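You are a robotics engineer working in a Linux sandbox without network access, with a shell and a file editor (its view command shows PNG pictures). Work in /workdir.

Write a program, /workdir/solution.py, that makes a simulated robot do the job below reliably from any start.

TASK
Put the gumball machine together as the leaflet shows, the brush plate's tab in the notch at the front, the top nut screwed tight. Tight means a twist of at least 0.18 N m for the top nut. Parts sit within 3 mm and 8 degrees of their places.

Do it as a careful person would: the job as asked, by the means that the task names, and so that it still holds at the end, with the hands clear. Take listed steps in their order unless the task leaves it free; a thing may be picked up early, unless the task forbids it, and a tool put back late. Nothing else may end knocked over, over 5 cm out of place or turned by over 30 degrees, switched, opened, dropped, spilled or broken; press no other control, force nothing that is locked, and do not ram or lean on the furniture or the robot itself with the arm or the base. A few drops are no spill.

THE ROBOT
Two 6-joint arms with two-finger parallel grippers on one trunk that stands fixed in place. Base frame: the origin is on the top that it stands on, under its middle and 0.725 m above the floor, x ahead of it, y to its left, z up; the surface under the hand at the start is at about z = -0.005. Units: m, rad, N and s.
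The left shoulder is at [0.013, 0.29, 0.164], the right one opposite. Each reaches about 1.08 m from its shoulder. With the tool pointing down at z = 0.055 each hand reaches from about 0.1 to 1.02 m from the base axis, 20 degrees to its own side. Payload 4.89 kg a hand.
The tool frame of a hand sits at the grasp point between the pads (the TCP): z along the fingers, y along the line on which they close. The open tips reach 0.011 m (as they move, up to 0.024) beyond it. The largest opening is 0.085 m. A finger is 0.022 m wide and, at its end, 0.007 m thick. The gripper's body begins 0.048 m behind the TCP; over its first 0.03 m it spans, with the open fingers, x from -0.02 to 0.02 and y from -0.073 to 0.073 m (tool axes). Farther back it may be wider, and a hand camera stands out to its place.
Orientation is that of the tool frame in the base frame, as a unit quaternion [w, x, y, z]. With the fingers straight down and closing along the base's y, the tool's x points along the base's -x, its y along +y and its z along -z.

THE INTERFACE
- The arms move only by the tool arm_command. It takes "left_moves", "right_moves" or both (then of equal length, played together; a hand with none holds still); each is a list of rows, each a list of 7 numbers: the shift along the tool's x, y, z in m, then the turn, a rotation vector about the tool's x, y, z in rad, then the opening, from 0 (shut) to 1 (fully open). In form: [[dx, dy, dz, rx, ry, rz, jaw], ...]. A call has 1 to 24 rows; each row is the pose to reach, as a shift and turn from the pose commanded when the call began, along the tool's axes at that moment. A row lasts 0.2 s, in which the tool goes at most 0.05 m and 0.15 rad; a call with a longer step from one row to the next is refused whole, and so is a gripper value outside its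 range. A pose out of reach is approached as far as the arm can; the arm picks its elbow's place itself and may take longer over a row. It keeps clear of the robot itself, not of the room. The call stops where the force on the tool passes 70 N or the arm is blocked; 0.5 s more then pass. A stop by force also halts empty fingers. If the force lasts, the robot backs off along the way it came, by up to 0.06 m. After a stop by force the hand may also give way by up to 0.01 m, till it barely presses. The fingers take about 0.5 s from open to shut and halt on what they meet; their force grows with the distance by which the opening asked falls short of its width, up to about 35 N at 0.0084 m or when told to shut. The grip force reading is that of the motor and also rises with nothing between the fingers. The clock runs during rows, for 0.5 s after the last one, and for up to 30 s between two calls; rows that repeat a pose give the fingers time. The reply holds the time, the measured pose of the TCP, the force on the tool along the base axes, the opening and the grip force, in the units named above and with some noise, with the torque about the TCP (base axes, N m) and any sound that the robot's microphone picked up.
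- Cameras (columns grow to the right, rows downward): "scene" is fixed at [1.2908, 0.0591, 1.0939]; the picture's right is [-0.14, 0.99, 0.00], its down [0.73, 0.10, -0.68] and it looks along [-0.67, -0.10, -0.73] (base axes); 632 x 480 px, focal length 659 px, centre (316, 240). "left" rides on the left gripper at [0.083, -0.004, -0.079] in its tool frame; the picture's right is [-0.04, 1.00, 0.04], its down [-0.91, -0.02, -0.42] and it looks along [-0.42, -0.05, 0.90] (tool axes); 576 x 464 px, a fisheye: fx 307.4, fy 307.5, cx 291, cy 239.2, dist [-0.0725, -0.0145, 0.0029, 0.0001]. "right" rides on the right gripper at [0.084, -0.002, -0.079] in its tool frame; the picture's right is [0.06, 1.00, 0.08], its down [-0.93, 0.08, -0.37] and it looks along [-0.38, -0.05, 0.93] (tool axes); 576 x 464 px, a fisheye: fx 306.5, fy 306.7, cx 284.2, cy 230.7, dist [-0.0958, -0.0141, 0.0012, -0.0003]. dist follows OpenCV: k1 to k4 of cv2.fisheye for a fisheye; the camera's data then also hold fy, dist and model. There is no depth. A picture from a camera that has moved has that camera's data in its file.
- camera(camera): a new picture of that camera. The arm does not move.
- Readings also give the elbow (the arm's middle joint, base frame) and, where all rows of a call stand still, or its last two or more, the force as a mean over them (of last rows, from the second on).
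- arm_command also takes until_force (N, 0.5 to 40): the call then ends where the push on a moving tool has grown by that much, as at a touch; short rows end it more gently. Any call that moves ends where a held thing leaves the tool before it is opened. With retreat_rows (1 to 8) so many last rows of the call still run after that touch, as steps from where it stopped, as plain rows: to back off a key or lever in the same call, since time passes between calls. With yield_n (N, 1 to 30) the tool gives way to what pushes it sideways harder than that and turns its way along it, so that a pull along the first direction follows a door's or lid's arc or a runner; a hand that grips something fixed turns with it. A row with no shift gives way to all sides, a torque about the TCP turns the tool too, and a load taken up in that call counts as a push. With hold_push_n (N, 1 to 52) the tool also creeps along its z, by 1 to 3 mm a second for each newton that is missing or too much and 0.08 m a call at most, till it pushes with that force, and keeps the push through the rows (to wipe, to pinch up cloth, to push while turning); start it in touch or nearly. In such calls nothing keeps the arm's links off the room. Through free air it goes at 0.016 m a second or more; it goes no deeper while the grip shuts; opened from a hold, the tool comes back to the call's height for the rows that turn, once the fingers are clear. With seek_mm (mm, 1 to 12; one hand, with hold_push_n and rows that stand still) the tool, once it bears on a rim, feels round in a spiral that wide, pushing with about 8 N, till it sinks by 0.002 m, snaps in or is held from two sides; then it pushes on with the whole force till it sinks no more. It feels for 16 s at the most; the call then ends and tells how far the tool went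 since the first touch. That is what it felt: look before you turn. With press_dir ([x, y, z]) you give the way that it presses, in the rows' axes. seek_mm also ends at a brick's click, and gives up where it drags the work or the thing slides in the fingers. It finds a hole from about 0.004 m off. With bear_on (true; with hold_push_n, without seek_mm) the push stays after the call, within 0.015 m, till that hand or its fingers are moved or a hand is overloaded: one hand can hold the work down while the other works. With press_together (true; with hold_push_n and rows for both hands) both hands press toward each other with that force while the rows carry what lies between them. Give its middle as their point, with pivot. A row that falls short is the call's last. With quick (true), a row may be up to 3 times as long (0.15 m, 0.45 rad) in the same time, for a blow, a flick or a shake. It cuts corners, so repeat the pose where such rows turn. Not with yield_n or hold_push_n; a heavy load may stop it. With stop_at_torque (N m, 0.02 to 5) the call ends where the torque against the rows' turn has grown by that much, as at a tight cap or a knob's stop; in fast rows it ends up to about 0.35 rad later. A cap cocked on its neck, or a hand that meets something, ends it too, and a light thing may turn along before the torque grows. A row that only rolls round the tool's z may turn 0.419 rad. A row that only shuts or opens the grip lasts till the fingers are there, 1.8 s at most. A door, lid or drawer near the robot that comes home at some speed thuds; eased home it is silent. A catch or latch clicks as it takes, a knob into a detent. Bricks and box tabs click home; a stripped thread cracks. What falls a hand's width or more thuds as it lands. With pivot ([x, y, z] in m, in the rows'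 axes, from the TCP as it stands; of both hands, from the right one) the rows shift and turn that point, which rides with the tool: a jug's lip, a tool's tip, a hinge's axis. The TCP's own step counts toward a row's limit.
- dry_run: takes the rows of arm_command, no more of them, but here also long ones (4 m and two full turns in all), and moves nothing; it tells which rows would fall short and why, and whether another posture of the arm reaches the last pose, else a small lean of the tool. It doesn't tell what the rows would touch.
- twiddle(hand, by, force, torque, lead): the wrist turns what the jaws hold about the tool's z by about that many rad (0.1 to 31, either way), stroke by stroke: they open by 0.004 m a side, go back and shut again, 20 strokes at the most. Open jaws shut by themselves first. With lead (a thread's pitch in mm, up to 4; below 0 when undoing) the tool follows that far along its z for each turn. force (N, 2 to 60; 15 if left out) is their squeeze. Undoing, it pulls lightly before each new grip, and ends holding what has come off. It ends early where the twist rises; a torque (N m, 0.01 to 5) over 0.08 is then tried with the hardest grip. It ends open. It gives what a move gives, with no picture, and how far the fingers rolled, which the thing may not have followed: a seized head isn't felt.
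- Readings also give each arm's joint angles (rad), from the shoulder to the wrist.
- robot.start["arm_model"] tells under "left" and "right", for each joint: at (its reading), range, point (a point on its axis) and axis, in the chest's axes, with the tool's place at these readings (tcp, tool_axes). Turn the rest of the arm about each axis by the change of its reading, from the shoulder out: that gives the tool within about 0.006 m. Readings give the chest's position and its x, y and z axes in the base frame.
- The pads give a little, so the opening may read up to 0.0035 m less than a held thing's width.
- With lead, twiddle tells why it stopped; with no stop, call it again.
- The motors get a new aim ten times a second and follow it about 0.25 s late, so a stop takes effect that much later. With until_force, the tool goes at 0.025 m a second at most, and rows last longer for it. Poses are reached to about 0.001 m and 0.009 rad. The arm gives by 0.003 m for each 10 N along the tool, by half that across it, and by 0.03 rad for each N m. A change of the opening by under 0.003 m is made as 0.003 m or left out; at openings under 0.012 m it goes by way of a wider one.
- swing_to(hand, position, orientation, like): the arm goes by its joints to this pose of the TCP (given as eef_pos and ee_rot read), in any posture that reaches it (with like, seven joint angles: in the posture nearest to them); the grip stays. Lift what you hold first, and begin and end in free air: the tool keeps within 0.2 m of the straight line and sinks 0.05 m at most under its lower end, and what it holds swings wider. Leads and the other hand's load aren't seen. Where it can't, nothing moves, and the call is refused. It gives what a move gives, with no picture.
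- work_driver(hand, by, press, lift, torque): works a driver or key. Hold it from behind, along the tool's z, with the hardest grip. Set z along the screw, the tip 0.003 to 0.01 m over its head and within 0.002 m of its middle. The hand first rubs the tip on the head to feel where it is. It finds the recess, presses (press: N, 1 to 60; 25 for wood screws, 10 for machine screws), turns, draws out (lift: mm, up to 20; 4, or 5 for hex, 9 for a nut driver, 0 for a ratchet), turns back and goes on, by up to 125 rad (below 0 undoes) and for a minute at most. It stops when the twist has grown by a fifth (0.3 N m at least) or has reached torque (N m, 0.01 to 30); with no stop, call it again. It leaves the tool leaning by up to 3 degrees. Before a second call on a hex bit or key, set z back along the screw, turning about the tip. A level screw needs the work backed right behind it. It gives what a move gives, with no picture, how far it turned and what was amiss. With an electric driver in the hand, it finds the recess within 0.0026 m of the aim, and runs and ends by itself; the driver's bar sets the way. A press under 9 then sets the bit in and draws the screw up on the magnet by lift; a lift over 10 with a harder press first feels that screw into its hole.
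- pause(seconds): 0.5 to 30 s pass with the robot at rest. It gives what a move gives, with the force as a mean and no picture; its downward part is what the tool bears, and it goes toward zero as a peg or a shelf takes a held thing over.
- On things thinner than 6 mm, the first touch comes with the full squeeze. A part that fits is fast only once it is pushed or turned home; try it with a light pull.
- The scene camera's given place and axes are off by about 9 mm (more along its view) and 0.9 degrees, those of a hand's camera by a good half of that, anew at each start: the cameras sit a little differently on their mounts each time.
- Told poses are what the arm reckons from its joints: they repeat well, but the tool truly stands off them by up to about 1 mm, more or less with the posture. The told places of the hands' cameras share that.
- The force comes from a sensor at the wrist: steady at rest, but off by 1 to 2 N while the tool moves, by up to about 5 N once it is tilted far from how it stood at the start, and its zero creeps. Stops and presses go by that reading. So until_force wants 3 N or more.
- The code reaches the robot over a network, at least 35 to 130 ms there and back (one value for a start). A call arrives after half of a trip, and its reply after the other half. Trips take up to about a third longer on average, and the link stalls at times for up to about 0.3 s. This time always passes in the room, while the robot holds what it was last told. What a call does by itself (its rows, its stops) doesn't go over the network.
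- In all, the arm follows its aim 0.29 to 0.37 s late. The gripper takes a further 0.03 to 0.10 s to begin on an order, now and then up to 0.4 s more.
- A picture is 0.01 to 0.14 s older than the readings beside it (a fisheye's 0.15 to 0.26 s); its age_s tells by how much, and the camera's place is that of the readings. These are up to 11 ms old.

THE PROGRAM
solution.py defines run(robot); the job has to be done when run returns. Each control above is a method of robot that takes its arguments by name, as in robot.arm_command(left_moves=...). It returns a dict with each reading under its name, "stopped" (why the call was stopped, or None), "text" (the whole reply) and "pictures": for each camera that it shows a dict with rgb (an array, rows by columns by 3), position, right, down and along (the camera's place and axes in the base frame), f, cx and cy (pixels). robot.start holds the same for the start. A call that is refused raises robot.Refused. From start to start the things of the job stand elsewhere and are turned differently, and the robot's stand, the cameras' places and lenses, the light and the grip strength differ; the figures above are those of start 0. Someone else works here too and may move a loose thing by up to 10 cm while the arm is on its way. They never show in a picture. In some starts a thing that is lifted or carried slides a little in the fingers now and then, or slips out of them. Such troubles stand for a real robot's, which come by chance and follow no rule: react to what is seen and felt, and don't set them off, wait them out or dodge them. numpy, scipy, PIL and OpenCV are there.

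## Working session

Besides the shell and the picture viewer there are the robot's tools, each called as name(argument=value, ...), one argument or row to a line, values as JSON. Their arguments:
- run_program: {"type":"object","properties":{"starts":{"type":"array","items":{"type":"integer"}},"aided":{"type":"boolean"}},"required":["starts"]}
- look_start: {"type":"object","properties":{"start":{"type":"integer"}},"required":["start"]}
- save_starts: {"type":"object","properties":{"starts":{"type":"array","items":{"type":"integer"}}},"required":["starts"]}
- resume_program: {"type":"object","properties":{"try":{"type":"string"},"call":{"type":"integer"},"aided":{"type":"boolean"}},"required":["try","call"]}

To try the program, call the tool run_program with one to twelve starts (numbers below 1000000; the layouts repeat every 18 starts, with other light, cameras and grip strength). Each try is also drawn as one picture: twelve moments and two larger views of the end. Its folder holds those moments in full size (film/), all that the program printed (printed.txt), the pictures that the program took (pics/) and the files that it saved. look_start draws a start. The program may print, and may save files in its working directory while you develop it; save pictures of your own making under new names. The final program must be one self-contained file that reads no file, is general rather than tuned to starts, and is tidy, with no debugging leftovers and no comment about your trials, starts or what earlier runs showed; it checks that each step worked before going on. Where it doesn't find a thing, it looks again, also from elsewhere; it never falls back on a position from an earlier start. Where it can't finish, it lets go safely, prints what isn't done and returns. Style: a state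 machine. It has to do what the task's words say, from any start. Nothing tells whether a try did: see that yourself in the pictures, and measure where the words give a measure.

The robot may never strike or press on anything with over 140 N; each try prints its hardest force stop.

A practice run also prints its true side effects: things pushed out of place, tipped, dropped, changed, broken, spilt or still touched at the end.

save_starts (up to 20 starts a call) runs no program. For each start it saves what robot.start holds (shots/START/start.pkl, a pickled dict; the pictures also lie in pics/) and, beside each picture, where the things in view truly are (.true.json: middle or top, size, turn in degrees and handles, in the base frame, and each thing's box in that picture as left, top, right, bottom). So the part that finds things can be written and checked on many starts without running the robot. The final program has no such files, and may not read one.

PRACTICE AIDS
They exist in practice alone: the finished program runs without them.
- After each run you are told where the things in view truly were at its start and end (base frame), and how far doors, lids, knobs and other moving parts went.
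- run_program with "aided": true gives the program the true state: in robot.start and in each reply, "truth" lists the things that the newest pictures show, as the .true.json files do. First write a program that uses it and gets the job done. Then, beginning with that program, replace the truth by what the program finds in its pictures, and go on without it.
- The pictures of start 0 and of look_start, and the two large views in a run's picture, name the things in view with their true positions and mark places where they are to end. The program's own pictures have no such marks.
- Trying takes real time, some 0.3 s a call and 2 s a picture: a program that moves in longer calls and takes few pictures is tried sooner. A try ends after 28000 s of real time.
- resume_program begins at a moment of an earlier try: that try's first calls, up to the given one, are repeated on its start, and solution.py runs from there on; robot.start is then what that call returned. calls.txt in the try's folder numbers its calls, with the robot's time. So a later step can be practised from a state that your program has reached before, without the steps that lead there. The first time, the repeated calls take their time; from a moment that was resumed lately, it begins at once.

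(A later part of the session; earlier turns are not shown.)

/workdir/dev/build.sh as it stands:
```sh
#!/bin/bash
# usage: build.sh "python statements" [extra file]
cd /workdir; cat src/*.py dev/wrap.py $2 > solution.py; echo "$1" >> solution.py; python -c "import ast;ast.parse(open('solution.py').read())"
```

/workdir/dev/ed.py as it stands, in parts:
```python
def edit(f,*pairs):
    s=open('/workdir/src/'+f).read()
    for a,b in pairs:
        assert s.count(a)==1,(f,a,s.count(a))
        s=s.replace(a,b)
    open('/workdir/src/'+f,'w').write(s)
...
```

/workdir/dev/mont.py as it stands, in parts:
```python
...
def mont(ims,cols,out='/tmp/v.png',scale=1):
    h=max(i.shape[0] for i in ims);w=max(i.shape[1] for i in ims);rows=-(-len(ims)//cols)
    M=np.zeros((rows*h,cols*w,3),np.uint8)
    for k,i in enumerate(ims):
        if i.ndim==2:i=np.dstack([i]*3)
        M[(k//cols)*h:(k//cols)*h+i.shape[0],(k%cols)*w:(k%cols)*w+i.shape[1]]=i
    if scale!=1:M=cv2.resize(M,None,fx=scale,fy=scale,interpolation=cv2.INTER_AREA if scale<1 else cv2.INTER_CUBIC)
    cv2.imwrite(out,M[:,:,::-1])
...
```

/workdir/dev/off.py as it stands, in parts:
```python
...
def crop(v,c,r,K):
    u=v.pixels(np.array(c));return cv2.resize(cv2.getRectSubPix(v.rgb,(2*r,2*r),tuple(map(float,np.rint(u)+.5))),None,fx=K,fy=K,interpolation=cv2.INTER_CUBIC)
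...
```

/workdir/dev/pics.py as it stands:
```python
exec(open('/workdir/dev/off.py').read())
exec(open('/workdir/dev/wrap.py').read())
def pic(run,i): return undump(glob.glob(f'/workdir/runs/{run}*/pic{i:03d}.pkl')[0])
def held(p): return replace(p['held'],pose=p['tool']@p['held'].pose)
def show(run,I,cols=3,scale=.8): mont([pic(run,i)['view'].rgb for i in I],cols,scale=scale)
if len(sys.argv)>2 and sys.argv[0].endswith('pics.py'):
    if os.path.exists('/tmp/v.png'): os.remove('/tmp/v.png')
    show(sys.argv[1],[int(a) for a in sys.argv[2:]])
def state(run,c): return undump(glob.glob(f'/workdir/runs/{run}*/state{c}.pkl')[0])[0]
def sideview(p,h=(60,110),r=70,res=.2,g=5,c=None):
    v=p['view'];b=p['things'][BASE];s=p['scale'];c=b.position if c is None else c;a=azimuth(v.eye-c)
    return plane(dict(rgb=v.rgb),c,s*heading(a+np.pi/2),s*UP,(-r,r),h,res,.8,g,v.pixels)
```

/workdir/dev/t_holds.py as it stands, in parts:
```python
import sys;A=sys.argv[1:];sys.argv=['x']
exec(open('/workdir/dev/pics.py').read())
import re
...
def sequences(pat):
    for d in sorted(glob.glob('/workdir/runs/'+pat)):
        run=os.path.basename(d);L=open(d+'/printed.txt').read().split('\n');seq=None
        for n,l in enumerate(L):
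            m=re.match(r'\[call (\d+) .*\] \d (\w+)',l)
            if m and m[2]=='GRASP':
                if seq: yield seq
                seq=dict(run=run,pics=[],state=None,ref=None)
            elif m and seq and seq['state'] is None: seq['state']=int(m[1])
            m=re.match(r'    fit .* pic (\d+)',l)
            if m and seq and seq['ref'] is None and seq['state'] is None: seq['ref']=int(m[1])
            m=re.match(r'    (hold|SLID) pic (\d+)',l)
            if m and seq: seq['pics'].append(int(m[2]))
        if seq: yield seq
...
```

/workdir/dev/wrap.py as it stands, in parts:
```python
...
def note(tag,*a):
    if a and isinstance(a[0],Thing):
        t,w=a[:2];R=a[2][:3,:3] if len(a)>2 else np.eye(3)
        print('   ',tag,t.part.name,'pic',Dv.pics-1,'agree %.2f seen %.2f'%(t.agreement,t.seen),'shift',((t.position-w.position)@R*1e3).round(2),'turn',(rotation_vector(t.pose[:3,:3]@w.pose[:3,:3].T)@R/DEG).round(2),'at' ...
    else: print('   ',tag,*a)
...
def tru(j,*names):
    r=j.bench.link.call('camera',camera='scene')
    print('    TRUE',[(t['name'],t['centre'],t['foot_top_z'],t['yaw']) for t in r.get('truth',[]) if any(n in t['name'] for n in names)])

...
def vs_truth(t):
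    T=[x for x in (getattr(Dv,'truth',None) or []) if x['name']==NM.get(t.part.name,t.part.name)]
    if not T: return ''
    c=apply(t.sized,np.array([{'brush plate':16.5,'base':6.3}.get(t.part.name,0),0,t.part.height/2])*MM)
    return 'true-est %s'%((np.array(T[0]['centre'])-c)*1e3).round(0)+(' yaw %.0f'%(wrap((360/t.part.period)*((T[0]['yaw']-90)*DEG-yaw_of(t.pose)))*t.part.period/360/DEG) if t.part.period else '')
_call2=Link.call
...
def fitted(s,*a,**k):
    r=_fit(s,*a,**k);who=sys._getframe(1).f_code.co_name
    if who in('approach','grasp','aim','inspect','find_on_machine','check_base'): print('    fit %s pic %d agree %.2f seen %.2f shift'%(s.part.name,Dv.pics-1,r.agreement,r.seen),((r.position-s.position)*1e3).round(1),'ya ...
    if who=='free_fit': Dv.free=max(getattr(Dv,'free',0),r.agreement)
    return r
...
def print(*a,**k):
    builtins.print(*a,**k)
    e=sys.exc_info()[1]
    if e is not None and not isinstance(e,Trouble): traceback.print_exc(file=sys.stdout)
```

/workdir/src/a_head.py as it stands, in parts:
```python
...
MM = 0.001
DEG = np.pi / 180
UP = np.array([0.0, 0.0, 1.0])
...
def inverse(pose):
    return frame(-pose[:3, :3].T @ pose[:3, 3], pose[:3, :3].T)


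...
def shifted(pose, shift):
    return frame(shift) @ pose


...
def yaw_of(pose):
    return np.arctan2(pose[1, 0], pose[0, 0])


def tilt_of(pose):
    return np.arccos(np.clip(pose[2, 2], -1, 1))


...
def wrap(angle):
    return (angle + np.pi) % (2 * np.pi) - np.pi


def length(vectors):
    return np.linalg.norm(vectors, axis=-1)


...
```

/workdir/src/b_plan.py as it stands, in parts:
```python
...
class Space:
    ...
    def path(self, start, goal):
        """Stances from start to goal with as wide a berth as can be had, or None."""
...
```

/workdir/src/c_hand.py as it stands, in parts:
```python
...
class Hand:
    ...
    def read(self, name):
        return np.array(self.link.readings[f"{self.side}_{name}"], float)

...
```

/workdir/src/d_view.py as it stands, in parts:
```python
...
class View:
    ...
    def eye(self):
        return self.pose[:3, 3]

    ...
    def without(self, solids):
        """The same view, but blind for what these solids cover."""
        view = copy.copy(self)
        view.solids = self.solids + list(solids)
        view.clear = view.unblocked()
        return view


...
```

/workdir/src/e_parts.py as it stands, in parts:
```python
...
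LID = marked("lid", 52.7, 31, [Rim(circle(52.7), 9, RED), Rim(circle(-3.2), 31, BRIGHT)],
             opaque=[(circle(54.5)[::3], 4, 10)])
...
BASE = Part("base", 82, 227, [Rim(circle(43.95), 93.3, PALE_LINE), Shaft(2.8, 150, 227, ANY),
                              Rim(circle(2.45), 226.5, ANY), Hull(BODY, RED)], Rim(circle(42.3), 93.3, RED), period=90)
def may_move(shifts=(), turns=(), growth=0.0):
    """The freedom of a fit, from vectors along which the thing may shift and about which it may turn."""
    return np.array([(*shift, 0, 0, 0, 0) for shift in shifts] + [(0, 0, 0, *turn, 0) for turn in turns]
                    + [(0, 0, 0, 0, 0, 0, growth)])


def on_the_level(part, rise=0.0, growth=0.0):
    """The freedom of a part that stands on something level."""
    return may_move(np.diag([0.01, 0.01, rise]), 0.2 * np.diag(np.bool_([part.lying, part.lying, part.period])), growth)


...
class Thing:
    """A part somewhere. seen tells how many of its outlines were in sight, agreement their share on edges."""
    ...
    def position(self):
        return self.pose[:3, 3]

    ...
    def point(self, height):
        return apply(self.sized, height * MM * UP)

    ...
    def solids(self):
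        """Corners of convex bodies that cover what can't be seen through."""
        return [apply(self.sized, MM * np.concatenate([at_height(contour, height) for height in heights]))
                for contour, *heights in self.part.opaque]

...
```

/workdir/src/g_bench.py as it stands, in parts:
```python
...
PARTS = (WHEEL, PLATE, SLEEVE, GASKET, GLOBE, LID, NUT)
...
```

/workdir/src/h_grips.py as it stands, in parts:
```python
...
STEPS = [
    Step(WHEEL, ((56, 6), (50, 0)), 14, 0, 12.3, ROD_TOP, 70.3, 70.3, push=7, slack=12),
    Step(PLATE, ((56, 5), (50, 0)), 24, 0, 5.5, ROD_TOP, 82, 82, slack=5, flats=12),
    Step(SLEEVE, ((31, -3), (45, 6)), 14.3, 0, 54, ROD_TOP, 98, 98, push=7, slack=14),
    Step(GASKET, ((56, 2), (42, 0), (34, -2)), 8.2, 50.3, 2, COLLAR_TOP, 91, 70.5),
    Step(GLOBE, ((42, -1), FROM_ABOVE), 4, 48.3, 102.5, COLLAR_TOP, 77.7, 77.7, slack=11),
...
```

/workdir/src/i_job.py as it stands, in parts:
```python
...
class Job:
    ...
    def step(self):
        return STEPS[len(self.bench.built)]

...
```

View /tmp/v.png

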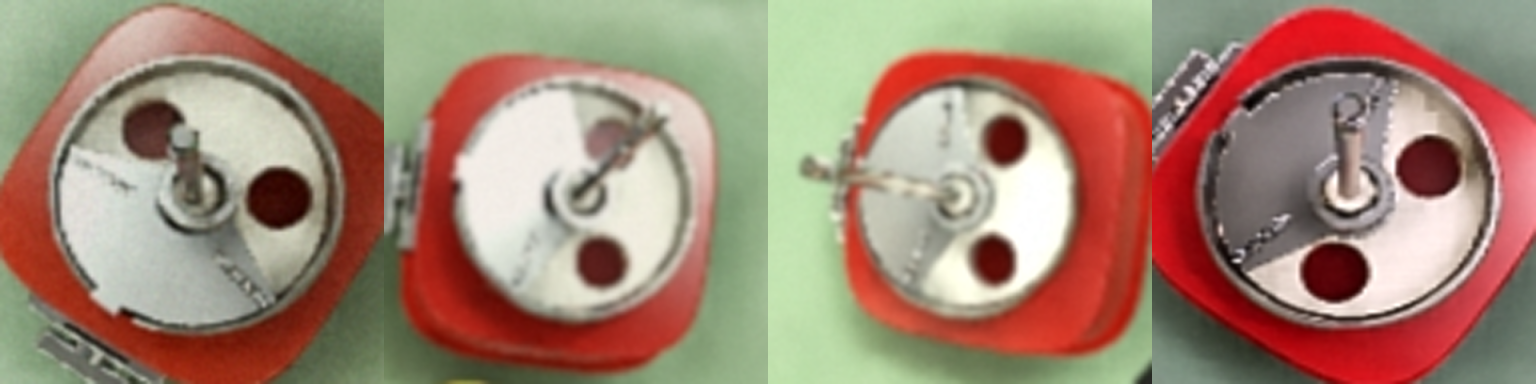

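```bash
cd /workdir && cat src/g_bench.py
```

```text
# ---------------------------------------------------------------------------------------------
# The bench: what stands where, and how the arms get about
# ---------------------------------------------------------------------------------------------

PARTS = (WHEEL, PLATE, SLEEVE, GASKET, GLOBE, LID, NUT)
HIGH_WRIST, HOVER, LOW = 0.66, 0.1, 0.04


class Bench:
    """things holds the base and the parts that lie on the table; built lists those on the machine."""

    def __init__(self, robot):
        self.link = Link(robot)
        self.hands = [Hand(self.link, side) for side in ("left", "right")]
        self.scale, self.table = 1.06, -0.005
        self.things, self.built, self.leaflets, self.overview = {}, [], [], []

    def other(self, hand):
        return self.hands[hand is self.hands[0]]

    def view(self, hand, picture, close=False):
        """With close, the view is of what is at the fingers: the arms can only be behind that."""
        balls = np.concatenate([hand.balls()[:2 + len(ARM_BALLS)], self.other(hand).balls(), MAST_BALLS])
        fingers = [apply(hand.pose(), corners) for corners in finger_solids(hand.read("width"))]
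        return View(picture, hand.lens, balls[:0 if close else None], fingers)

    def look(self, hand, close=False):
        return self.view(hand, self.link.call("camera", camera=hand.side)["pictures"][hand.side], close)

    # Moving

    def space(self, hand, close_to=(), other=True):
        """The room for a hand that is to come close to some parts; without other, that arm can make way."""
        posts = [(*thing.post(), part in close_to) for part, thing in self.things.items() if part is not BASE]
        if BASE in self.things:
            base = self.things[BASE]
            posts += [(*base.position[:2], radius * self.scale * MM, base.point(height)[2], BASE in close_to)
                      for radius, height in [(80, 70), (48, 98), (8, 232)] + [(67, 200)] * (GLOBE in self.built)]
        return Space(hand.arm, hand.stance()[SWING], hand.shape(), hand.load_shape(), self.table, posts,
                     [leaflet.planes() for leaflet in self.leaflets], self.other(hand).balls()[:None if other else 3])

    def travel(self, hand, stance, close_to=()):
        path = self.space(hand, close_to).path(hand.stance(), stance)
        if path is None:
            raise Trouble(f"no free way for the {hand.side} arm")
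        hand.follow(path)

    def carry(self, hand, goal, keep_off):
        """Take the load to a tool pose: low over the table where there is room, and up only that far from it."""
        ends = hand.stance(), hand.arm.stance_of(goal)
        first, last = (np.array([*apply(hand.arm.pose(end), hand.load.position), end[SWING] + end[TURN], end[LEAN]])
                       for end in ends)
        keep_off = min(keep_off, length((first - last)[:2]))
        passable = self.space(hand, other=False).checker(*ends, 0.012)
        for height, aside, share, lean in itertools.product(
                (LOW, 0.07, 0.11, 0.16), (0, 0.6, -0.6, 1.2, -1.2), (1, 0.5, 0), (90 * DEG, 49 * DEG)):
            beside = (last[:3] + keep_off * heading(azimuth(first - last) + aside))[:2]
            level, yaw, lean = self.table + height, first[3] + share * (last - first)[3], min(lean, last[4])
            route = np.array([first, (*first[:2], level, first[3], lean), (*beside, level, yaw, lean),
                              (*beside, last[2], yaw, lean), last])
            route = route[[True, *(np.abs(np.diff(route[:-1], axis=0)).max(1) > 0.02), True]]
            stances = hand.stances_for(np.concatenate([np.linspace(*leg, 30) for leg in itertools.pairwise(route)]))
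            if passable(stances):
                self.make_way(hand, stances[::-15][::-1])
                if self.space(hand).checker(*ends, 0.012)(stances):
                    return hand.follow(route, hand.stances_for)
        self.make_way(hand, ends[1:])
        self.travel(hand, ends[1])

    def make_way(self, hand, stances):
        """Put the other arm where it leaves this hand room for these stances and the ways between them."""
        idle = self.other(hand)
        route = np.concatenate([np.linspace(*leg, 6) for leg in itertools.pairwise([hand.stance(), *stances])])
        centres, radii = hand.arm.balls(route, hand.shape())
        parked = np.array([idle.stance()] + [(swing, reach, HIGH_WRIST, idle.stance()[TURN], 0)
                                             for swing in np.arange(-2.6, 2.61, 0.13) for reach in (0.2, 0.4)])
        idle_centres, idle_radii = idle.arm.balls(parked, idle.shape())
        room = np.min(ball_gaps(idle_centres, centres.reshape(-1, 3), np.tile(radii, len(route))) - idle_radii, 1)
        space = self.space(idle)
        turning = np.linspace(parked * [0, 1, 1, 1, 1] + parked[0] * [1, 0, 0, 0, 0], parked, 12)[2:]
        free = self.space(idle, other=False).clearance(turning).min(0) > 0.02
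        worth = np.minimum(room, 0.12) - 0.03 * np.abs(parked[:, SWING] - parked[0, SWING]) - 1.0 * ~free
        for best in np.argsort(-worth)[:3]:
            if worth[best] < min(room[0], 0.12) + 0.005:
                return
            path = space.path(parked[0], parked[best])
            if path:
                return idle.follow(path)

    def look_at(self, point, distance, hands=None, taken=()):
        """A view of a point from above, from as far as can be from the views that were taken."""
        options = []
        for hand in hands or self.hands:
            yaws, leans = (values.ravel() for values in np.meshgrid(all_round(24), np.array([0, 25, 45]) * DEG))
            axes = tool_axes(yaws, leans)
            eyes = point - distance * axes @ hand.mount[:3, 2]
            stances = hand.arm.stance(eyes - axes @ hand.mount[:3, 3], yaws, leans)
            room = self.space(hand, other=False).clearance(stances)
            worth = 4 * np.minimum(room, 0.04) - 0.06 * length((stances - hand.stance()) * STANCE_METRES)
            worth += np.min([length(eyes - view.eye) for view in taken] or [0], 0)
            options += [(worth[at], hand, stances[at]) for at in np.flatnonzero(room > 0.012)]
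        for _, hand, stance in sorted(options, key=lambda option: -option[0])[:12:3]:
            with contextlib.suppress(Trouble):
                self.make_way(hand, [stance])
                self.travel(hand, stance)
                return self.look(hand)
        raise Trouble("no place to look from")

    # Finding

    def look_round(self):
        """Raise both hands over all that may stand on the table, look about, and calibrate the cameras."""
        views = {hand: [self.view(hand, self.link.robot.start["pictures"][hand.side])] for hand in self.hands}
        for hand in self.hands:
            start, high = hand.stance(), hand.stance()
            high[HEIGHT] = HIGH_WRIST
            upward = np.linspace(start, high, 12)
            high[REACH] = np.clip(start[REACH], 0.3, 0.58) if start[REACH] > 0 else -0.22
            hand.follow([start, *upward[hand.arm.joints(upward)[1] > 0][-1:], high])
        for hand, own in views.items():
            stance = hand.stance()
            sense = 1 if stance[TURN] > 0 else -1
            for turn, lean in ((2.2, 40), (1.1, -5), (0, 45), (-1.1, -5), (-2.2, 40)):
                stance[[TURN, LEAN]] = sense * turn, lean * DEG
                with contextlib.suppress(Trouble):
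                    self.travel(hand, stance)
                    own.append(self.look(hand))
            self.draw_in(hand)
            calibrate_aim(own)
            calibrate_place(own, hand.mount, hand.read("width"))
            for view in own:
                view.clear = view.unblocked()
            calibrate_colour(own)
        return sum(views.values(), [])

    def draw_in(self, hand):
        """Bring the hand upright and near its shoulder; an arm that reaches backward comes round to the front."""
        stance = hand.stance()
        backward = stance[REACH] < 0
        stance[[REACH, HEIGHT, LEAN]] = (-0.2, 0.74, 0) if backward else (0.35, HIGH_WRIST, 0)
        self.travel(hand, stance)
        if backward:
            stance[REACH] = 0.2
            hand.swing_to(stance)

    def may_lie(self, part, place):
        """A part of this machine lies near its base (other nuts lie farther off), and not in another thing."""
        apart = {other: length((thing.position - place)[:2]) for other, thing in self.things.items()
                 if other is not part}
        return (apart.get(BASE, 0) < {NUT: 0.48, GLOBE: 1.2}.get(part, 0.65)
                and all(distance > other.radius * MM * (0.85 if other in (BASE, PLATE) else 1)
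                        for other, distance in apart.items()))

    def on_machine(self, point):
        return length((point - self.things[BASE].position)[:2]) < 0.06

    def find(self, part, views, loose=False):
        """Search the views for a part on the table; whether it was found."""
        found = [search(views, looks, self.scale, self.table, lambda place: self.may_lie(part, place), loose)
                 for looks in [part] + [LYING_GLOBE] * (part is GLOBE)]
        if any(found):
            self.things[part] = max(filter(None, found), key=lambda thing: merit(thing, nearest_views(views, thing)))
        return any(found)

    def hunt(self, parts, views, middle):
        """Find these parts, looking from ever more places round the middle where they don't show."""
        spots = [middle + reach * out for reach, count in ((0, 1), (0.2, 5), (0.4, 9))
                 for out in heading(all_round(count))]

        def known(spot):
            points = spot + 0.07 * heading(all_round(12))
            return sum(np.mean(sample(view.clear * (view.paper < 0.5), view.pixels(points), cv2.INTER_NEAREST))
                       / length(view.eye - spot) ** 2 for view in views)

        missing = [part for part in parts if not self.find(part, views)]
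        while missing and spots:
            spots.sort(key=lambda spot: known(spot) + 15 * length(spot - middle))
            with contextlib.suppress(Trouble):
                views.append(self.look_at(spots.pop(0), 0.36 if {BASE, GLOBE}.isdisjoint(missing) else 0.46))
                missing = [part for part in missing if not self.find(part, views)]
        if missing:
            raise Trouble("not found: " + ", ".join(part.name for part in missing))

    def track_down(self, part, views, middle):
        """Find a part that has moved, and make sure of it in two new views."""
        for _ in range(3):
            self.hunt([part], views, middle)
            views = self.look_twice(self.things[part].middle, 0.3)
            if self.find(part, views):
                return
        raise Trouble(f"the {part.name} does not show clearly")

    def look_twice(self, point, distance):
        first = self.look_at(point, distance)
        return [first, self.look_at(point, distance, taken=[first])]

    def check_base(self, height):
        """Make sure of the base's place; two views of the machine, aimed at that height."""
        views = self.look_twice(self.things[BASE].point(height), 0.29)
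        base = self.things[BASE].fitted(views, on_the_level(BASE), 0.012)
        if base.agreement < (0.25 if GLOBE in self.built else 0.4):
            return self.measure_base()
        self.things[BASE] = base
        return views

    def survey(self):
        views = self.look_round()
        self.leaflets = find_leaflets(views)
        plain = [self.things[part] for part in (BASE, WHEEL, LID, GASKET) if self.find(part, views, loose=True)]
        if plain:
            self.scale, self.table = np.median([(thing.scale, thing.position[2]) for thing in plain], 0)
        self.find(GLOBE, views)
        self.hunt([BASE], views, np.array([0.45, 0, self.table]))
        self.overview = views + self.measure_base(views)
        self.leaflets = [replace(leaflet, table=self.table) for leaflet in self.leaflets]
        self.hunt([GLOBE, WHEEL, LID, GASKET, SLEEVE, PLATE, NUT], self.overview, self.things[BASE].position)

    def free_spots(self, part):
        """Places where the table is bare, those with much room and near the part first."""
        base, here = self.things[BASE].position, np.append(self.things[part].middle[:2], self.table)
        spots = np.concatenate([centre + reach * heading(all_round(1 + int(100 * reach)))
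                                for centre, reaches in ((base, (0.19, 0.24, 0.29, 0.35)), (here, (0, 0.06, 0.12)))
                                for reach in reaches])
        room = np.min([length(spots - thing.position) - other.radius * self.scale * MM
                       for other, thing in self.things.items() if other is not part], 0) - part.radius * MM
        worth = np.minimum(room, 0.1) - 0.25 * length(spots - here)
        patch = np.concatenate([(part.radius + 35) * MM * share * heading(all_round(10)) for share in (0.2, 0.6, 1)])
        return (spots[at] for at in np.argsort(-worth) if room[at] > 0.04 and all(
            share_of(self.overview, point[None], lambda view: view.table) > 0.6 for point in spots[at] + patch))

    def measure_base(self, far_views=()):
        """Take the base's size, height and front from close by; the views that were taken for it."""
        views = []
        while len(views) < 6:
            views.append(self.look_at(self.things[BASE].point(70), 0.34, taken=views))
            base = self.things[BASE].fitted(views, on_the_level(BASE, 0.001, 0.005), 0.006)
            if base.judged(views[-1:]).agreement < 0.4:
                views = views[-1:]
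                self.hunt([BASE], views, base.position)
                far_views = []
                continue
            sides = [replace(base, pose=base.pose @ upright((0, 0, 0), turn)) for turn in all_round(4)]
            chrome = [np.mean([0.5] + [1 - red for view in [*views, *far_views] for red in face_colours(side, view)])
                      for side in sides]
            if len(views) >= 3 and np.diff(np.sort(chrome))[-1] > 0.25:
                self.things[BASE] = sides[np.argmax(chrome)]
                self.scale, self.table = base.scale, base.position[2]
                return views
        raise Trouble("the front of the base was not made out")


def face_colours(base, view):
    """Which points on the base's front are red in a view: on the coin plate, none are."""
    points = at_height(polyline((62, -15), (62, 15)), 42) * MM
    facing = unit(apply(inverse(base.pose), view.eye) - points * base.scale)[:, 0] > 0.12
    pixels = view.pixels(apply(base.sized, points))
    return np.float32(sample(view.red, pixels, cv2.INTER_NEAREST))[
        facing & (sample(view.clear, pixels, cv2.INTER_NEAREST) > 0)]
```

```bash
cd /workdir && cat > dev/t_insp.py <<'E'
exec(open('/workdir/dev/pics.py').read())
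for d in sorted(glob.glob('/workdir/runs/'+sys.argv[1])):
    run=os.path.basename(d);txt=open(d+'/printed.txt').read()
    for m in re.finditer(r'fit (base|lid) pic (\d+) agree \S+ seen (\S+)',txt):
        i=int(m[2]);p=pic(run,i)
        if p['state']!='AIM' or not p['built']: continue
        q=pic(run,i-1);V=[x['view'].without(held(x).solids()) for x in(p,q)]
        part=p['built'][-1];step=STEPS[PARTS.index(part)];b=p['things'][BASE]
        if part is not LID: b=b.fitted(V,on_the_level(BASE,0.003),0.006)
        s=Thing(part,shifted(b.pose,step.seat*p['scale']*MM*UP),p['scale']);t=s
        for reach in(0.003,0): t=t.fitted(V,may_move(0.005*np.eye(3),np.diag([.1,.1,.1*bool(part.period)])),reach)
        e=inverse(s.pose)@t.pose
        print(run,'%-12s'%part.name,'agree %.2f seen %.2f'%(t.agreement,t.seen),(e[:3,3]*1e3).round(1),'tilt %.1f yaw %.1f'%(tilt_of(e)/DEG,yaw_of(e)/DEG),'base dz %.1f'%((b.position[2]-p['table'])*1e3),'baseline %.0f'%(length(V[0].eye-V[1].eye)*1e3))
E
python dev/t_insp.py '037*' | sort -k2,3
```

```text
037_start36 brush plate  agree 0.58 seen 2.00 [ 0.5 -0.3  0.3] tilt 0.8 yaw 2.3 base dz -1.2 baseline 162
037_start37 brush plate  agree 0.58 seen 2.00 [-0.1 -0.2 -0.3] tilt 3.9 yaw 0.3 base dz -1.7 baseline 154
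037_start38 brush plate  agree 0.51 seen 2.00 [ 0.4  1.5 -5.1] tilt 3.5 yaw 0.3 base dz 0.5 baseline 161
037_start39 brush plate  agree 0.61 seen 2.00 [ 0.   0.1 -0.4] tilt 2.0 yaw 2.1 base dz -1.7 baseline 154
037_start41 brush plate  agree 0.52 seen 2.00 [-0.1 -0.4 -0.4] tilt 1.3 yaw -0.4 base dz 0.0 baseline 154
037_start42 brush plate  agree 0.54 seen 2.00 [1.4 0.6 7.3] tilt 3.5 yaw -5.2 base dz -0.5 baseline 161
037_start36 candy wheel  agree 0.85 seen 1.59 [-0.2 -0.5  0.6] tilt 0.9 yaw -1.3 base dz 0.1 baseline 154
037_start37 candy wheel  agree 0.78 seen 1.08 [-0.2 -0.6  0.3] tilt 0.9 yaw 0.4 base dz -1.5 baseline 155
037_start38 candy wheel  agree 0.86 seen 0.57 [-1.2  0.4 -0.6] tilt 1.4 yaw 1.2 base dz -0.8 baseline 154
037_start39 candy wheel  agree 0.83 seen 1.09 [-0.   0.  -0.8] tilt 1.9 yaw -1.5 base dz -2.0 baseline 155
037_start41 candy wheel  agree 0.84 seen 1.47 [ 0.2 -0.9 -0.1] tilt 0.3 yaw -4.9 base dz -0.6 baseline 183
037_start42 candy wheel  agree 0.90 seen 1.71 [0.8 0.5 0.9] tilt 0.9 yaw 3.1 base dz -1.6 baseline 120
037_start36 gasket       agree 0.73 seen 2.00 [-0.3 -1.1  1.3] tilt 2.5 yaw -0.0 base dz 1.5 baseline 154
037_start37 gasket       agree 0.73 seen 1.83 [ 0.9 -0.1  2.3] tilt 2.0 yaw 0.0 base dz -1.0 baseline 155
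037_start38 gasket       agree 0.87 seen 1.97 [-0.3  0.7  3.7] tilt 5.4 yaw 0.0 base dz 0.5 baseline 156
037_start39 gasket       agree 0.74 seen 1.85 [ 1.  -0.3  2.2] tilt 3.2 yaw -0.0 base dz -1.9 baseline 154
037_start41 gasket       agree 0.71 seen 1.90 [ 0.  -0.8  3.3] tilt 5.0 yaw -0.0 base dz 0.5 baseline 154
037_start42 gasket       agree 0.80 seen 1.96 [ 0.5 -0.2  2.2] tilt 2.0 yaw -0.0 base dz 0.1 baseline 155
037_start36 globe        agree 0.82 seen 1.16 [ 0.2  1.9 -4.2] tilt 2.0 yaw -0.0 base dz 0.5 baseline 208
037_start37 globe        agree 0.84 seen 1.08 [-5.3  0.2 -2.4] tilt 4.8 yaw -0.0 base dz -1.2 baseline 208
037_start38 globe        agree 0.77 seen 1.06 [-2.7 -1.4  0.8] tilt 0.1 yaw -0.0 base dz 0.4 baseline 226
037_start39 globe        agree 0.75 seen 1.09 [-9.8  7.6 -2.2] tilt 11.1 yaw 0.6 base dz -2.2 baseline 207
037_start41 globe        agree 0.76 seen 1.26 [-1.5  4.7 -0.1] tilt 4.0 yaw 0.0 base dz -0.9 baseline 184
037_start42 globe        agree 0.75 seen 1.42 [-6.9 -0.5 -0.3] tilt 6.4 yaw -0.1 base dz 0.1 baseline 153
037_start36 lid          agree 0.80 seen 2.00 [-2.  -0.7 -1.1] tilt 0.5 yaw -0.0 base dz 0.0 baseline 179
037_start37 lid          agree 0.82 seen 2.00 [-0.1  0.  -1.9] tilt 0.8 yaw -0.0 base dz 0.0 baseline 159
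037_start38 lid          agree 0.79 seen 2.00 [ 0.3 -0.1 -0.2] tilt 0.8 yaw 0.0 base dz 0.0 baseline 158
037_start39 lid          agree 0.79 seen 2.00 [-1.5  0.2 -0.3] tilt 1.0 yaw -0.0 base dz 0.0 baseline 170
037_start41 lid          agree 0.83 seen 2.00 [ 0.9 -0.3  3.9] tilt 5.0 yaw 0.1 base dz 0.0 baseline 159
037_start42 lid          agree 0.77 seen 2.00 [-0.7 -0.2 -0.5] tilt 1.2 yaw 0.0 base dz 0.0 baseline 158
037_start36 rod sleeve   agree 0.83 seen 1.22 [0.6 0.2 0.3] tilt 0.3 yaw 0.0 base dz 0.3 baseline 154
037_start37 rod sleeve   agree 0.81 seen 1.37 [ 0.3 -0.6  0.6] tilt 0.3 yaw -0.0 base dz -1.4 baseline 153
037_start38 rod sleeve   agree 0.79 seen 1.13 [-0.7 -0.2  0.2] tilt 0.3 yaw -0.0 base dz 0.5 baseline 155
037_start39 rod sleeve   agree 0.78 seen 1.18 [-0.1  0.  -0.3] tilt 0.2 yaw 0.0 base dz -1.6 baseline 155
037_start41 rod sleeve   agree 0.82 seen 1.22 [-0.3 -0.5 -0.1] tilt 0.4 yaw -0.0 base dz -0.2 baseline 154
037_start42 rod sleeve   agree 0.79 seen 1.72 [-0.8  0.4  4.7] tilt 0.1 yaw 0.0 base dz -0.2 baseline 162
```

```bash
cd /workdir && for d in runs/037*; do echo "== $d"; sed -n '/3 PRESS/,/3 NEXT/p' $d/printed.txt | grep -E 'feel|fit|:' | awk '/feel/{printf "%s ",$4;next}{print}' | cut -c1-190;  sed -n '/4 LOWER/,/4 NEXT/p' $d/printed.txt | grep -E 'feel True|fit' | awk '/feel/{printf "%s ",$4;next}{print}' | cut -c1-230; done; sed -n '/5 CHOOSE/,$p' runs/037_start41/printed.txt | cut -c1-140
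```

```text
== runs/037_start36
91.0 84.8 79.5 79.4 79.3     fit gasket pic 52 agree 0.60 seen 1.00 shift [0.7 0.2 0. ] yaw 0.0 true-est [-1. -0.  0.]
78.1     fit globe pic 66 agree 0.50 seen 0.86 shift [ 0.2 -0.   0. ] yaw 0.0 true-est [-1. -1. -0.]
== runs/037_start37
91.0 83.4 78.8 78.7 78.4     fit gasket pic 52 agree 0.69 seen 1.00 shift [ 0.  -0.2  0. ] yaw 0.0 true-est [ 1.  1. -1.]
93.0 92.9 92.9 93.0 93.0 92.8 78.1     fit globe pic 62 agree 0.53 seen 0.83 shift [-0.8  1.1  0. ] yaw 0.0 true-est [-0.  0. -1.]
== runs/037_start38
90.7 80.9 79.6 79.3     fit gasket pic 52 agree 0.56 seen 1.00 shift [1.2 1.  0. ] yaw 0.0 true-est [-1.  0.  2.]
81.9 78.3     fit globe pic 62 agree 0.49 seen 0.86 shift [-0.8  0.2  0. ] yaw 0.0 true-est [0. 2. 0.]
== runs/037_start39
90.1 83.5 78.8 76.3 77.4     fit gasket pic 67 agree 0.68 seen 1.00 shift [-3.3  0.5  0. ] yaw 0.0 true-est [ 2. -1. -2.]
INSPECT: the gasket does not show in its place
    fit base pic 69 agree 0.68 seen 2.00 shift [-2.  -0.2  0. ] yaw 0.0 true-est [ 0. -1. -3.] yaw -0
    fit gasket pic 69 agree 0.60 seen 2.00 shift [ 0.4  0.8 -4.8] yaw -0.0 true-est [ 1. -2. -1.]
    fit gasket pic 69 agree 0.61 seen 2.00 shift [ 0.  -0.  -0.1] yaw -0.0 true-est [ 1. -2. -1.]
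89.3 79.3 77.2 77.1     fit gasket pic 70 agree 0.66 seen 1.00 shift [-0.3 -0.6  0. ] yaw 0.0 true-est [ 1.  0. -2.]
79.0     fit globe pic 80 agree 0.52 seen 0.78 shift [-0.4 -1.3  0. ] yaw 0.0 true-est [-0. -1. -2.]
== runs/037_start41
90.6 82.6 78.1 78.0 78.3     fit gasket pic 52 agree 0.54 seen 1.00 shift [-1.1  0.3  0. ] yaw 0.0 true-est [1. 1. 1.]
85.1 83.8 84.3 84.9 83.9     fit globe pic 77 agree 0.43 seen 0.85 shift [-2.1 -1.   0. ] yaw 0.0 true-est [-0.  2.  1.]
== runs/037_start42
89.3 81.4 80.1 79.9 80.1     fit gasket pic 57 agree 0.58 seen 1.00 shift [ 0.9 -0.3  0. ] yaw 0.0 true-est [-0. -1.  1.]
78.0     fit globe pic 67 agree 0.45 seen 0.87 shift [-0.5  0.1  0. ] yaw 0.0 true-est [1. 0. 0.]
[call 284 t 574 real 774] 5 CHOOSE
    grip right (50, 4) 0 yaws 352 375 room 71 
[call 284 t 574 real 774] 5 APPROACH
    fit lid pic 78 agree 1.00 seen 1.00 shift [0.9 0.5 0. ] yaw 0.0 true-est [-0. -0. -1.]
    fit lid pic 79 agree 1.00 seen 1.00 shift [ 0.1 -0.   0. ] yaw 0.0 true-est [-1. -0. -1.]
[call 288 t 580 real 781] 5 GRASP
    fit lid pic 80 agree 1.00 seen 0.68 shift [ 0.3 -0.1  0. ] yaw 0.0 true-est [-2.  1. -1.]
    hold pic 81 agree 0.67 free 0.72 slide [-0.1 -0.1 -0.1] turn [-0. -0. -0.] true-est [-2.  0. -1.]
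[call 296 t 590 real 791] 5 CARRY
    route [[0.54, -0.34, 0.04, -0.12], [0.5, -0.29, 0.04, 0.26], [0.5, -0.29, 0.25, 0.26], [0.39, -0.16, 0.25, 0.26]]
[call 298 t 598 real 802] 5 AIM
    hold pic 82 agree 0.65 free 0.68 slide [-0.3 -0.  -0.4] turn [0. 0. 0.] true-est [-2. -0. -1.]
    fit base pic 84 agree 0.60 seen 1.16 shift [ 0.7  0.8 -0.9] yaw -0.5 true-est [-2. -0. -0.] yaw 0
    hold pic 85 agree 0.65 free 0.69 slide [ 0.2 -0.4  0.3] turn [ 0.  0. -0.] true-est [-2.  0. -1.]
[call 305 t 606 real 816] 5 LOWER
    hold pic 86 agree 0.63 free 0.68 slide [0.  0.3 0. ] turn [0. 0. 0.] true-est [-2.  0. -1.]
    feel True h 190.5 df [-0.1  0.   0.7]
    feel True h 190.3 df [0.6 0.7 1.4]
    feel True h 190.7 df [1.2 0.8 1.3]
    feel True h 190.4 df [1.4 2.2 1.7]
    feel True h 190.2 df [0.6 2.7 2.2]
    feel True h 189.8 df [-2.9 -0.1  1.1]
[call 319 t 626 real 874] 5 RELEASE
[call 322 t 630 real 881] 5 INSPECT
    fit lid pic 87 agree 0.45 seen 1.00 shift [1.6 0.  0. ] yaw 0.0 true-est [-3. -0.  4.]
[call 324 t 631 real 883] 5 NEXT
[call 324 t 631 real 883] 6 CHOOSE
    grip right (0, -11) 0 yaws 38 390 room 14 
[call 324 t 631 real 883] 6 APPROACH
    fit top nut pic 88 agree 0.68 seen 1.00 shift [-0.6  0.4  0. ] yaw 0.0 true-est [-0.  0. -1.]
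    fit top nut pic 89 agree 0.38 seen 1.00 shift [ 0.4 -0.2  0. ] yaw 0.0 true-est [-1.  0. -1.]
the top nut is not where it was
    find top nut pic 89 False
    find top nut pic 90 ('0.76', 0.0, array([ 0.252 , -0.1707,  0.0112]), array([0., 0., 1.]), 'true-est [-1. -0. -1.]')
    find top nut pic 92 ('0.84', 0.0, array([ 0.2516, -0.1706,  0.0112]), array([0., 0., 1.]), 'true-est [-1. -0. -1.]')
[call 336 t 656 real 906] 6 CHOOSE
    grip right (0, -11) 0 yaws 38 390 room 14 
[call 336 t 656 real 906] 6 APPROACH
    fit top nut pic 93 agree 0.68 seen 1.00 shift [-0.2 -0.4  0. ] yaw 0.0 true-est [-0. -0. -1.]
    fit top nut pic 94 agree 0.50 seen 1.00 shift [ 0.5 -0.2  0. ] yaw 0.0 true-est [-1.  0. -1.]
[call 340 t 661 real 911] 6 GRASP
    fit top nut pic 95 agree 0.41 seen 0.77 shift [-0.  -0.3  0. ] yaw 0.0 true-est [-1.  0. -1.]
    hold pic 96 agree 0.64 free 0.74 slide [-0.2  0.  -0. ] turn [ 0. -0. -0.] true-est [-1.  0. -1.]
[call 348 t 671 real 921] 6 CARRY
    route [[0.25, -0.17, 0.04, 0.65], [0.25, -0.17, 0.07, 0.65], [0.27, -0.17, 0.25, 0.65], [0.39, -0.16, 0.25, 0.52]]
[call 349 t 677 real 928] 6 AIM
    hold pic 97 agree 0.45 free 0.61 slide [0.6 0.1 0. ] turn [-0.  0.  0.] true-est [ 0. -0. -1.]
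    fit lid pic 99 agree 0.41 seen 2.00 shift [0.7 0.4 2.1] yaw 0.0 true-est [-2. -1.  2.]
    hold pic 100 agree 0.53 free 0.72 slide [0.4 0.2 0. ] turn [ 0. -0.  0.] true-est [-0.  0. -2.]
[call 356 t 684 real 940] 6 LOWER
    hold pic 101 agree 0.47 free 0.63 slide [-0.5 -0.  -0. ] turn [ 0. -0.  0.] true-est [ 1. -0. -1.]
    feel True h 227.5 df [-0.1 -0.2  0.3]
    feel True h 227.4 df [-0.1  0.3  1. ]
    feel True h 227.5 df [-0.2  0.9  1.1]
    feel True h 226.6 df [-0.3 -0.7  1.4]
    feel True h 226.2 df [ 0.1 -0.2  0.1]
    feel True h 224.1 df [-1.6  2.  -0.1]
[call 370 t 701 real 973] 6 SCREW
    feel True h 222.3 df [ 0.8 -0.1 -5.8]
[call 375 t 714 real 1021] 6 TIGHTEN
```

```bash
cd /workdir && sed -n '/3 NEXT/,/4 NEXT/p' runs/037_start41/printed.txt | cut -c1-150; rm -f /tmp/v.png; cat > /tmp/z.py <<'E'
exec(open('/workdir/dev/pics.py').read())
ims=[]
for run,i in (('037_start41',73),('037_start41',74),('037_start38',58),('037_start38',59),('037_start41',56),('037_start41',57),('037_start37',58),('037_start37',59)):
    p=pic(run,i);v=p['view'];b=p['things'][BASE]
    ims.append(crop(v,b.point(80),70,3))
mont(ims,4,scale=.9)
E
python /tmp/z.py
```

```text
[call 188 t 399 real 560] 3 NEXT
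[call 188 t 399 real 560] 4 CHOOSE
    grip right (42, -1) 1 yaws 75 390 room 60 
[call 188 t 399 real 560] 4 APPROACH
    fit globe pic 53 agree 0.82 seen 0.83 shift [-0.1  1.7  0. ] yaw 0.0 true-est [-1. -0. -0.]
    fit globe pic 54 agree 0.65 seen 0.82 shift [-0.3  0.5  0. ] yaw 0.0 true-est [-1. -1. -0.]
[call 194 t 412 real 572] 4 GRASP
    fit globe pic 55 agree 0.50 seen 0.59 shift [0.9 0.3 0. ] yaw 0.0 true-est [-0. -1.  1.]
    ! 201 stopped in row 3 (right hand): the held thing left the tool; the commanded pose is now the measured one
GRASP: the globe slipped out of the fingers
[call 201 t 422 real 582] 4 RECOVER
[call 205 t 427 real 587] 4 SEEK
    fit base pic 57 agree 0.80 seen 2.00 shift [-1.2  1.5  0. ] yaw -0.0 true-est [-0. -1. -1.] yaw -0
    find globe pic 57 False
    find globe pic 57 False
    find globe pic 58 ('0.49', 66.7, array([0.2342, 0.0871, 0.0656]), array([-0.9533,  0.2958,  0.0617]), 'true-est [-0. -1.  0.] yaw 66')
    find globe pic 60 ('0.53', 66.7, array([0.2346, 0.086 , 0.0656]), array([-0.9736,  0.2174, -0.07  ]), 'true-est [-1.  0.  0.] yaw 50')
[call 216 t 450 real 614] 4 CHOOSE
    grip left (-42, -1) 1 yaws -13 -13 room 0 [0.2346 0.086 ]
[call 216 t 450 real 616] 4 APPROACH
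    fit globe pic 61 agree 0.68 seen 1.00 shift [-0.1  0.8  5.5] yaw 22.1 true-est [-1.  1.  0.] yaw 28
[call 220 t 464 real 625] 4 GRASP
[call 224 t 471 real 630] 4 STAND_UP
[call 226 t 478 real 638] 4 SET_DOWN
    route [[0.23, 0.09, 0.05, -0.22], [0.23, 0.09, 0.04, -0.22]]
    hold pic 62 agree 0.35 free 0.43 slide [-1.4  0.1 -0.2] turn [ 0.9 -0.3 -0.8] true-est [1. 1. 1.]
    feel True h -0.5 df [ 0.3  0.1 -0.1]
[call 233 t 488 real 649] 4 SEEK
    fit base pic 64 agree 0.81 seen 2.00 shift [-0.3 -0.6  0. ] yaw -0.2 true-est [-0. -0. -1.] yaw -0
    find globe pic 64 False
    find globe pic 64 False
    find globe pic 65 ('0.79', 0.0, array([0.2361, 0.0868, 0.0565]), array([0., 0., 1.]), 'true-est [ 1.  1. -0.]')
    find globe pic 67 ('0.84', 0.0, array([0.2365, 0.0868, 0.0565]), array([0., 0., 1.]), 'true-est [ 1.  1. -0.]')
[call 244 t 509 real 672] 4 CHOOSE
    grip right (42, -1) -1 yaws 7 322 room 94 
[call 244 t 509 real 672] 4 APPROACH
    fit globe pic 68 agree 0.83 seen 0.83 shift [1.1 0.6 0. ] yaw 0.0 true-est [-1.  1. -0.]
    fit globe pic 69 agree 0.69 seen 0.81 shift [ 0.4 -0.2  0. ] yaw 0.0 true-est [-1.  1. -0.]
[call 249 t 521 real 683] 4 GRASP
    fit globe pic 70 agree 0.50 seen 0.59 shift [1.  0.6 0. ] yaw 0.0 true-est [-1.  0.  1.]
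    SLID pic 71 agree 0.66 free 0.70 slide [ 0.  -0.9 -1.5] turn [-1.   0.3 -0.9] true-est [-2.  0. -1.]
[call 257 t 530 real 694] 4 CARRY
    route [[0.24, 0.09, 0.04, 0.14], [0.3, -0.01, 0.04, -0.65], [0.3, -0.01, 0.25, -0.65], [0.39, -0.16, 0.25, -0.65]]
[call 259 t 539 real 706] 4 AIM
    hold pic 72 agree 0.56 free 0.63 slide [-0.2 -0.8  0.3] turn [0.3 0.3 0.3] true-est [-1.  3. -3.]
    fit base pic 74 agree 0.64 seen 1.89 shift [ 1.1 -1.   0.5] yaw 0.2 true-est [-1.  1. -1.] yaw -0
    hold pic 75 agree 0.51 free 0.65 slide [-0.2 -0.3 -0.2] turn [-0.1  0.  -0.1] true-est [-2.  3. -3.]
[call 266 t 548 real 720] 4 LOWER
    hold pic 76 agree 0.43 free 0.55 slide [-0.6 -0.2 -0.7] turn [-0.1  0.6 -0.1] true-est [-1.  3. -3.]
    feel True h 85.1 df [-0.2  0.6 -0.1]
    feel True h 83.8 df [ 0.  -0.9  0.9]
    feel True h 84.3 df [-0.5 -1.2  0.8]
    feel True h 84.9 df [ 0.3 -0.1  0.7]
    feel True h 83.9 df [-0.3 -0.7 -0.4]
[call 279 t 568 real 765] 4 RELEASE
[call 282 t 572 real 772] 4 INSPECT
    fit globe pic 77 agree 0.43 seen 0.85 shift [-2.1 -1.   0. ] yaw 0.0 true-est [-0.  2.  1.]
[call 284 t 574 real 774] 4 NEXT
```

View /tmp/v.png

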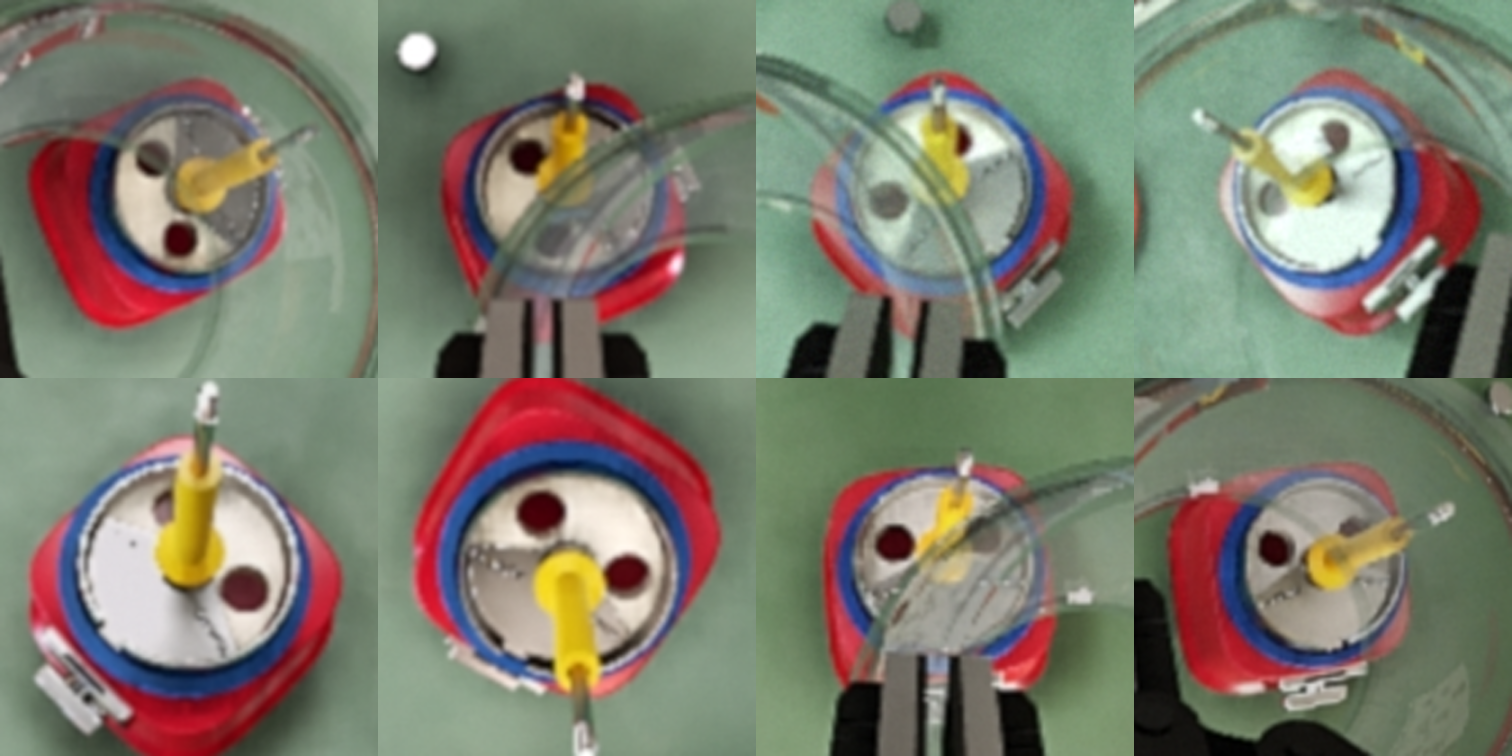

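```bash
cd /workdir && python - <<'E'
exec(open('dev/ed.py').read())
edit('dev/wrap.py',("    return 'true-est %s'%((np.array(T[0]['centre'])-c)*1e3).round(0)+","    return 'true-est %s tall %+.0f'%(((np.array(T[0]['centre'])-c)*1e3).round(0),np.diff(T[0]['foot_top_z'])[0]*1e3-t.part.height*t.scale)+"))
E
cat dev/ed.py; cat > /tmp/probe.py <<'E'
def probe(j):
    tru(j,'gasket','base','globe','lid','plate','sleeve','wheel')
E
dev/build.sh "Dv.resume=('037_start41',188)" /tmp/probe.py
```

```text
def edit(f,*pairs):
    s=open('/workdir/src/'+f).read()
    for a,b in pairs:
        assert s.count(a)==1,(f,a,s.count(a))
        s=s.replace(a,b)
    open('/workdir/src/'+f,'w').write(s)
def between(f,a,b,new):
    s=open('/workdir/src/'+f).read();i=s.index(a);j=s.index(b,i) if b else len(s)
    open('/workdir/src/'+f,'w').write(s[:i]+new+s[j:])Traceback (most recent call last):
  File "<stdin>", line 2, in <module>
  File "<string>", line 2, in edit
FileNotFoundError: [Errno 2] No such file or directory: '/workdir/src/dev/wrap.py'
```

resume_program(
  try="037_start41",
  call=188,
  aided=true,
)

```text
start 41: the program ran to its end; ended at 399 s after 1 calls; force stops 0; side effects: none; picture: runs/038_start41/film.png
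truly, at the start (base frame, m): candy wheel middle [0.668, -0.478, 0.012], turned 141.0 degrees; brush plate middle [0.293, -0.071, 0.007], turned 40.0 degrees; rod sleeve middle [0.536, 0.017, 0.038], turned 91.0 degrees; gasket middle [0.685, -0.123, 0.002], turned -39.0 degrees; globe middle [0.151, 0.11, 0.056], turned 91.0 degrees; gumball machine lid middle [0.537, -0.339, 0.014], turned 11.0 degrees; top nut middle [0.251, -0.171, 0.01], turned 138.0 degrees; leaflet middle [0.376, -0.553, 0.137], turned 146.0 degrees; gumball machine base middle [0.393, -0.158, 0.111], turned 164.0 degrees
truly, at the end (base frame, m): candy wheel middle [0.392, -0.163, 0.082], turned 159.0 degrees; brush plate middle [0.396, -0.149, 0.088], turned 163.0 degrees; rod sleeve middle [0.392, -0.164, 0.136], turned 76.0 degrees; gasket middle [0.393, -0.163, 0.074], turned -38.0 degrees; globe middle [0.151, 0.11, 0.056], turned 91.0 degrees; gumball machine lid middle [0.537, -0.339, 0.014], turned 11.0 degrees; top nut middle [0.251, -0.171, 0.01], turned 138.0 degrees; gumball machine base middle [0.393, -0.158, 0.111], turned 164.0 degrees; leaflet middle [0.376, -0.553, 0.137], turned 146.0 degrees; scrap tray middle [-0.017, 0.221, 0.011], turned 130.0 degrees
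    TRUE [('candy wheel', [0.392, -0.163, 0.082], [0.069, 0.096], 159.0), ('brush plate', [0.396, -0.149, 0.088], [0.08, 0.096], 163.0), ('rod sleeve', [0.392, -0.164, 0.136], [0.096, 0.176], 76.0), ('gasket', [0.393, -0.163, 0.074], [0.068, 0.08], -38.0), ('globe', [0.151, 0.11, 0.056], [-0.001, 0.112], 91.0), ('gumball machine lid', [0.537, -0.339, 0.014], [-0.001, 0.029], 11.0), ('gumball machine base', [0.393, -0.158, 0.111], [-0.001, 0.223], 164.0)]
```

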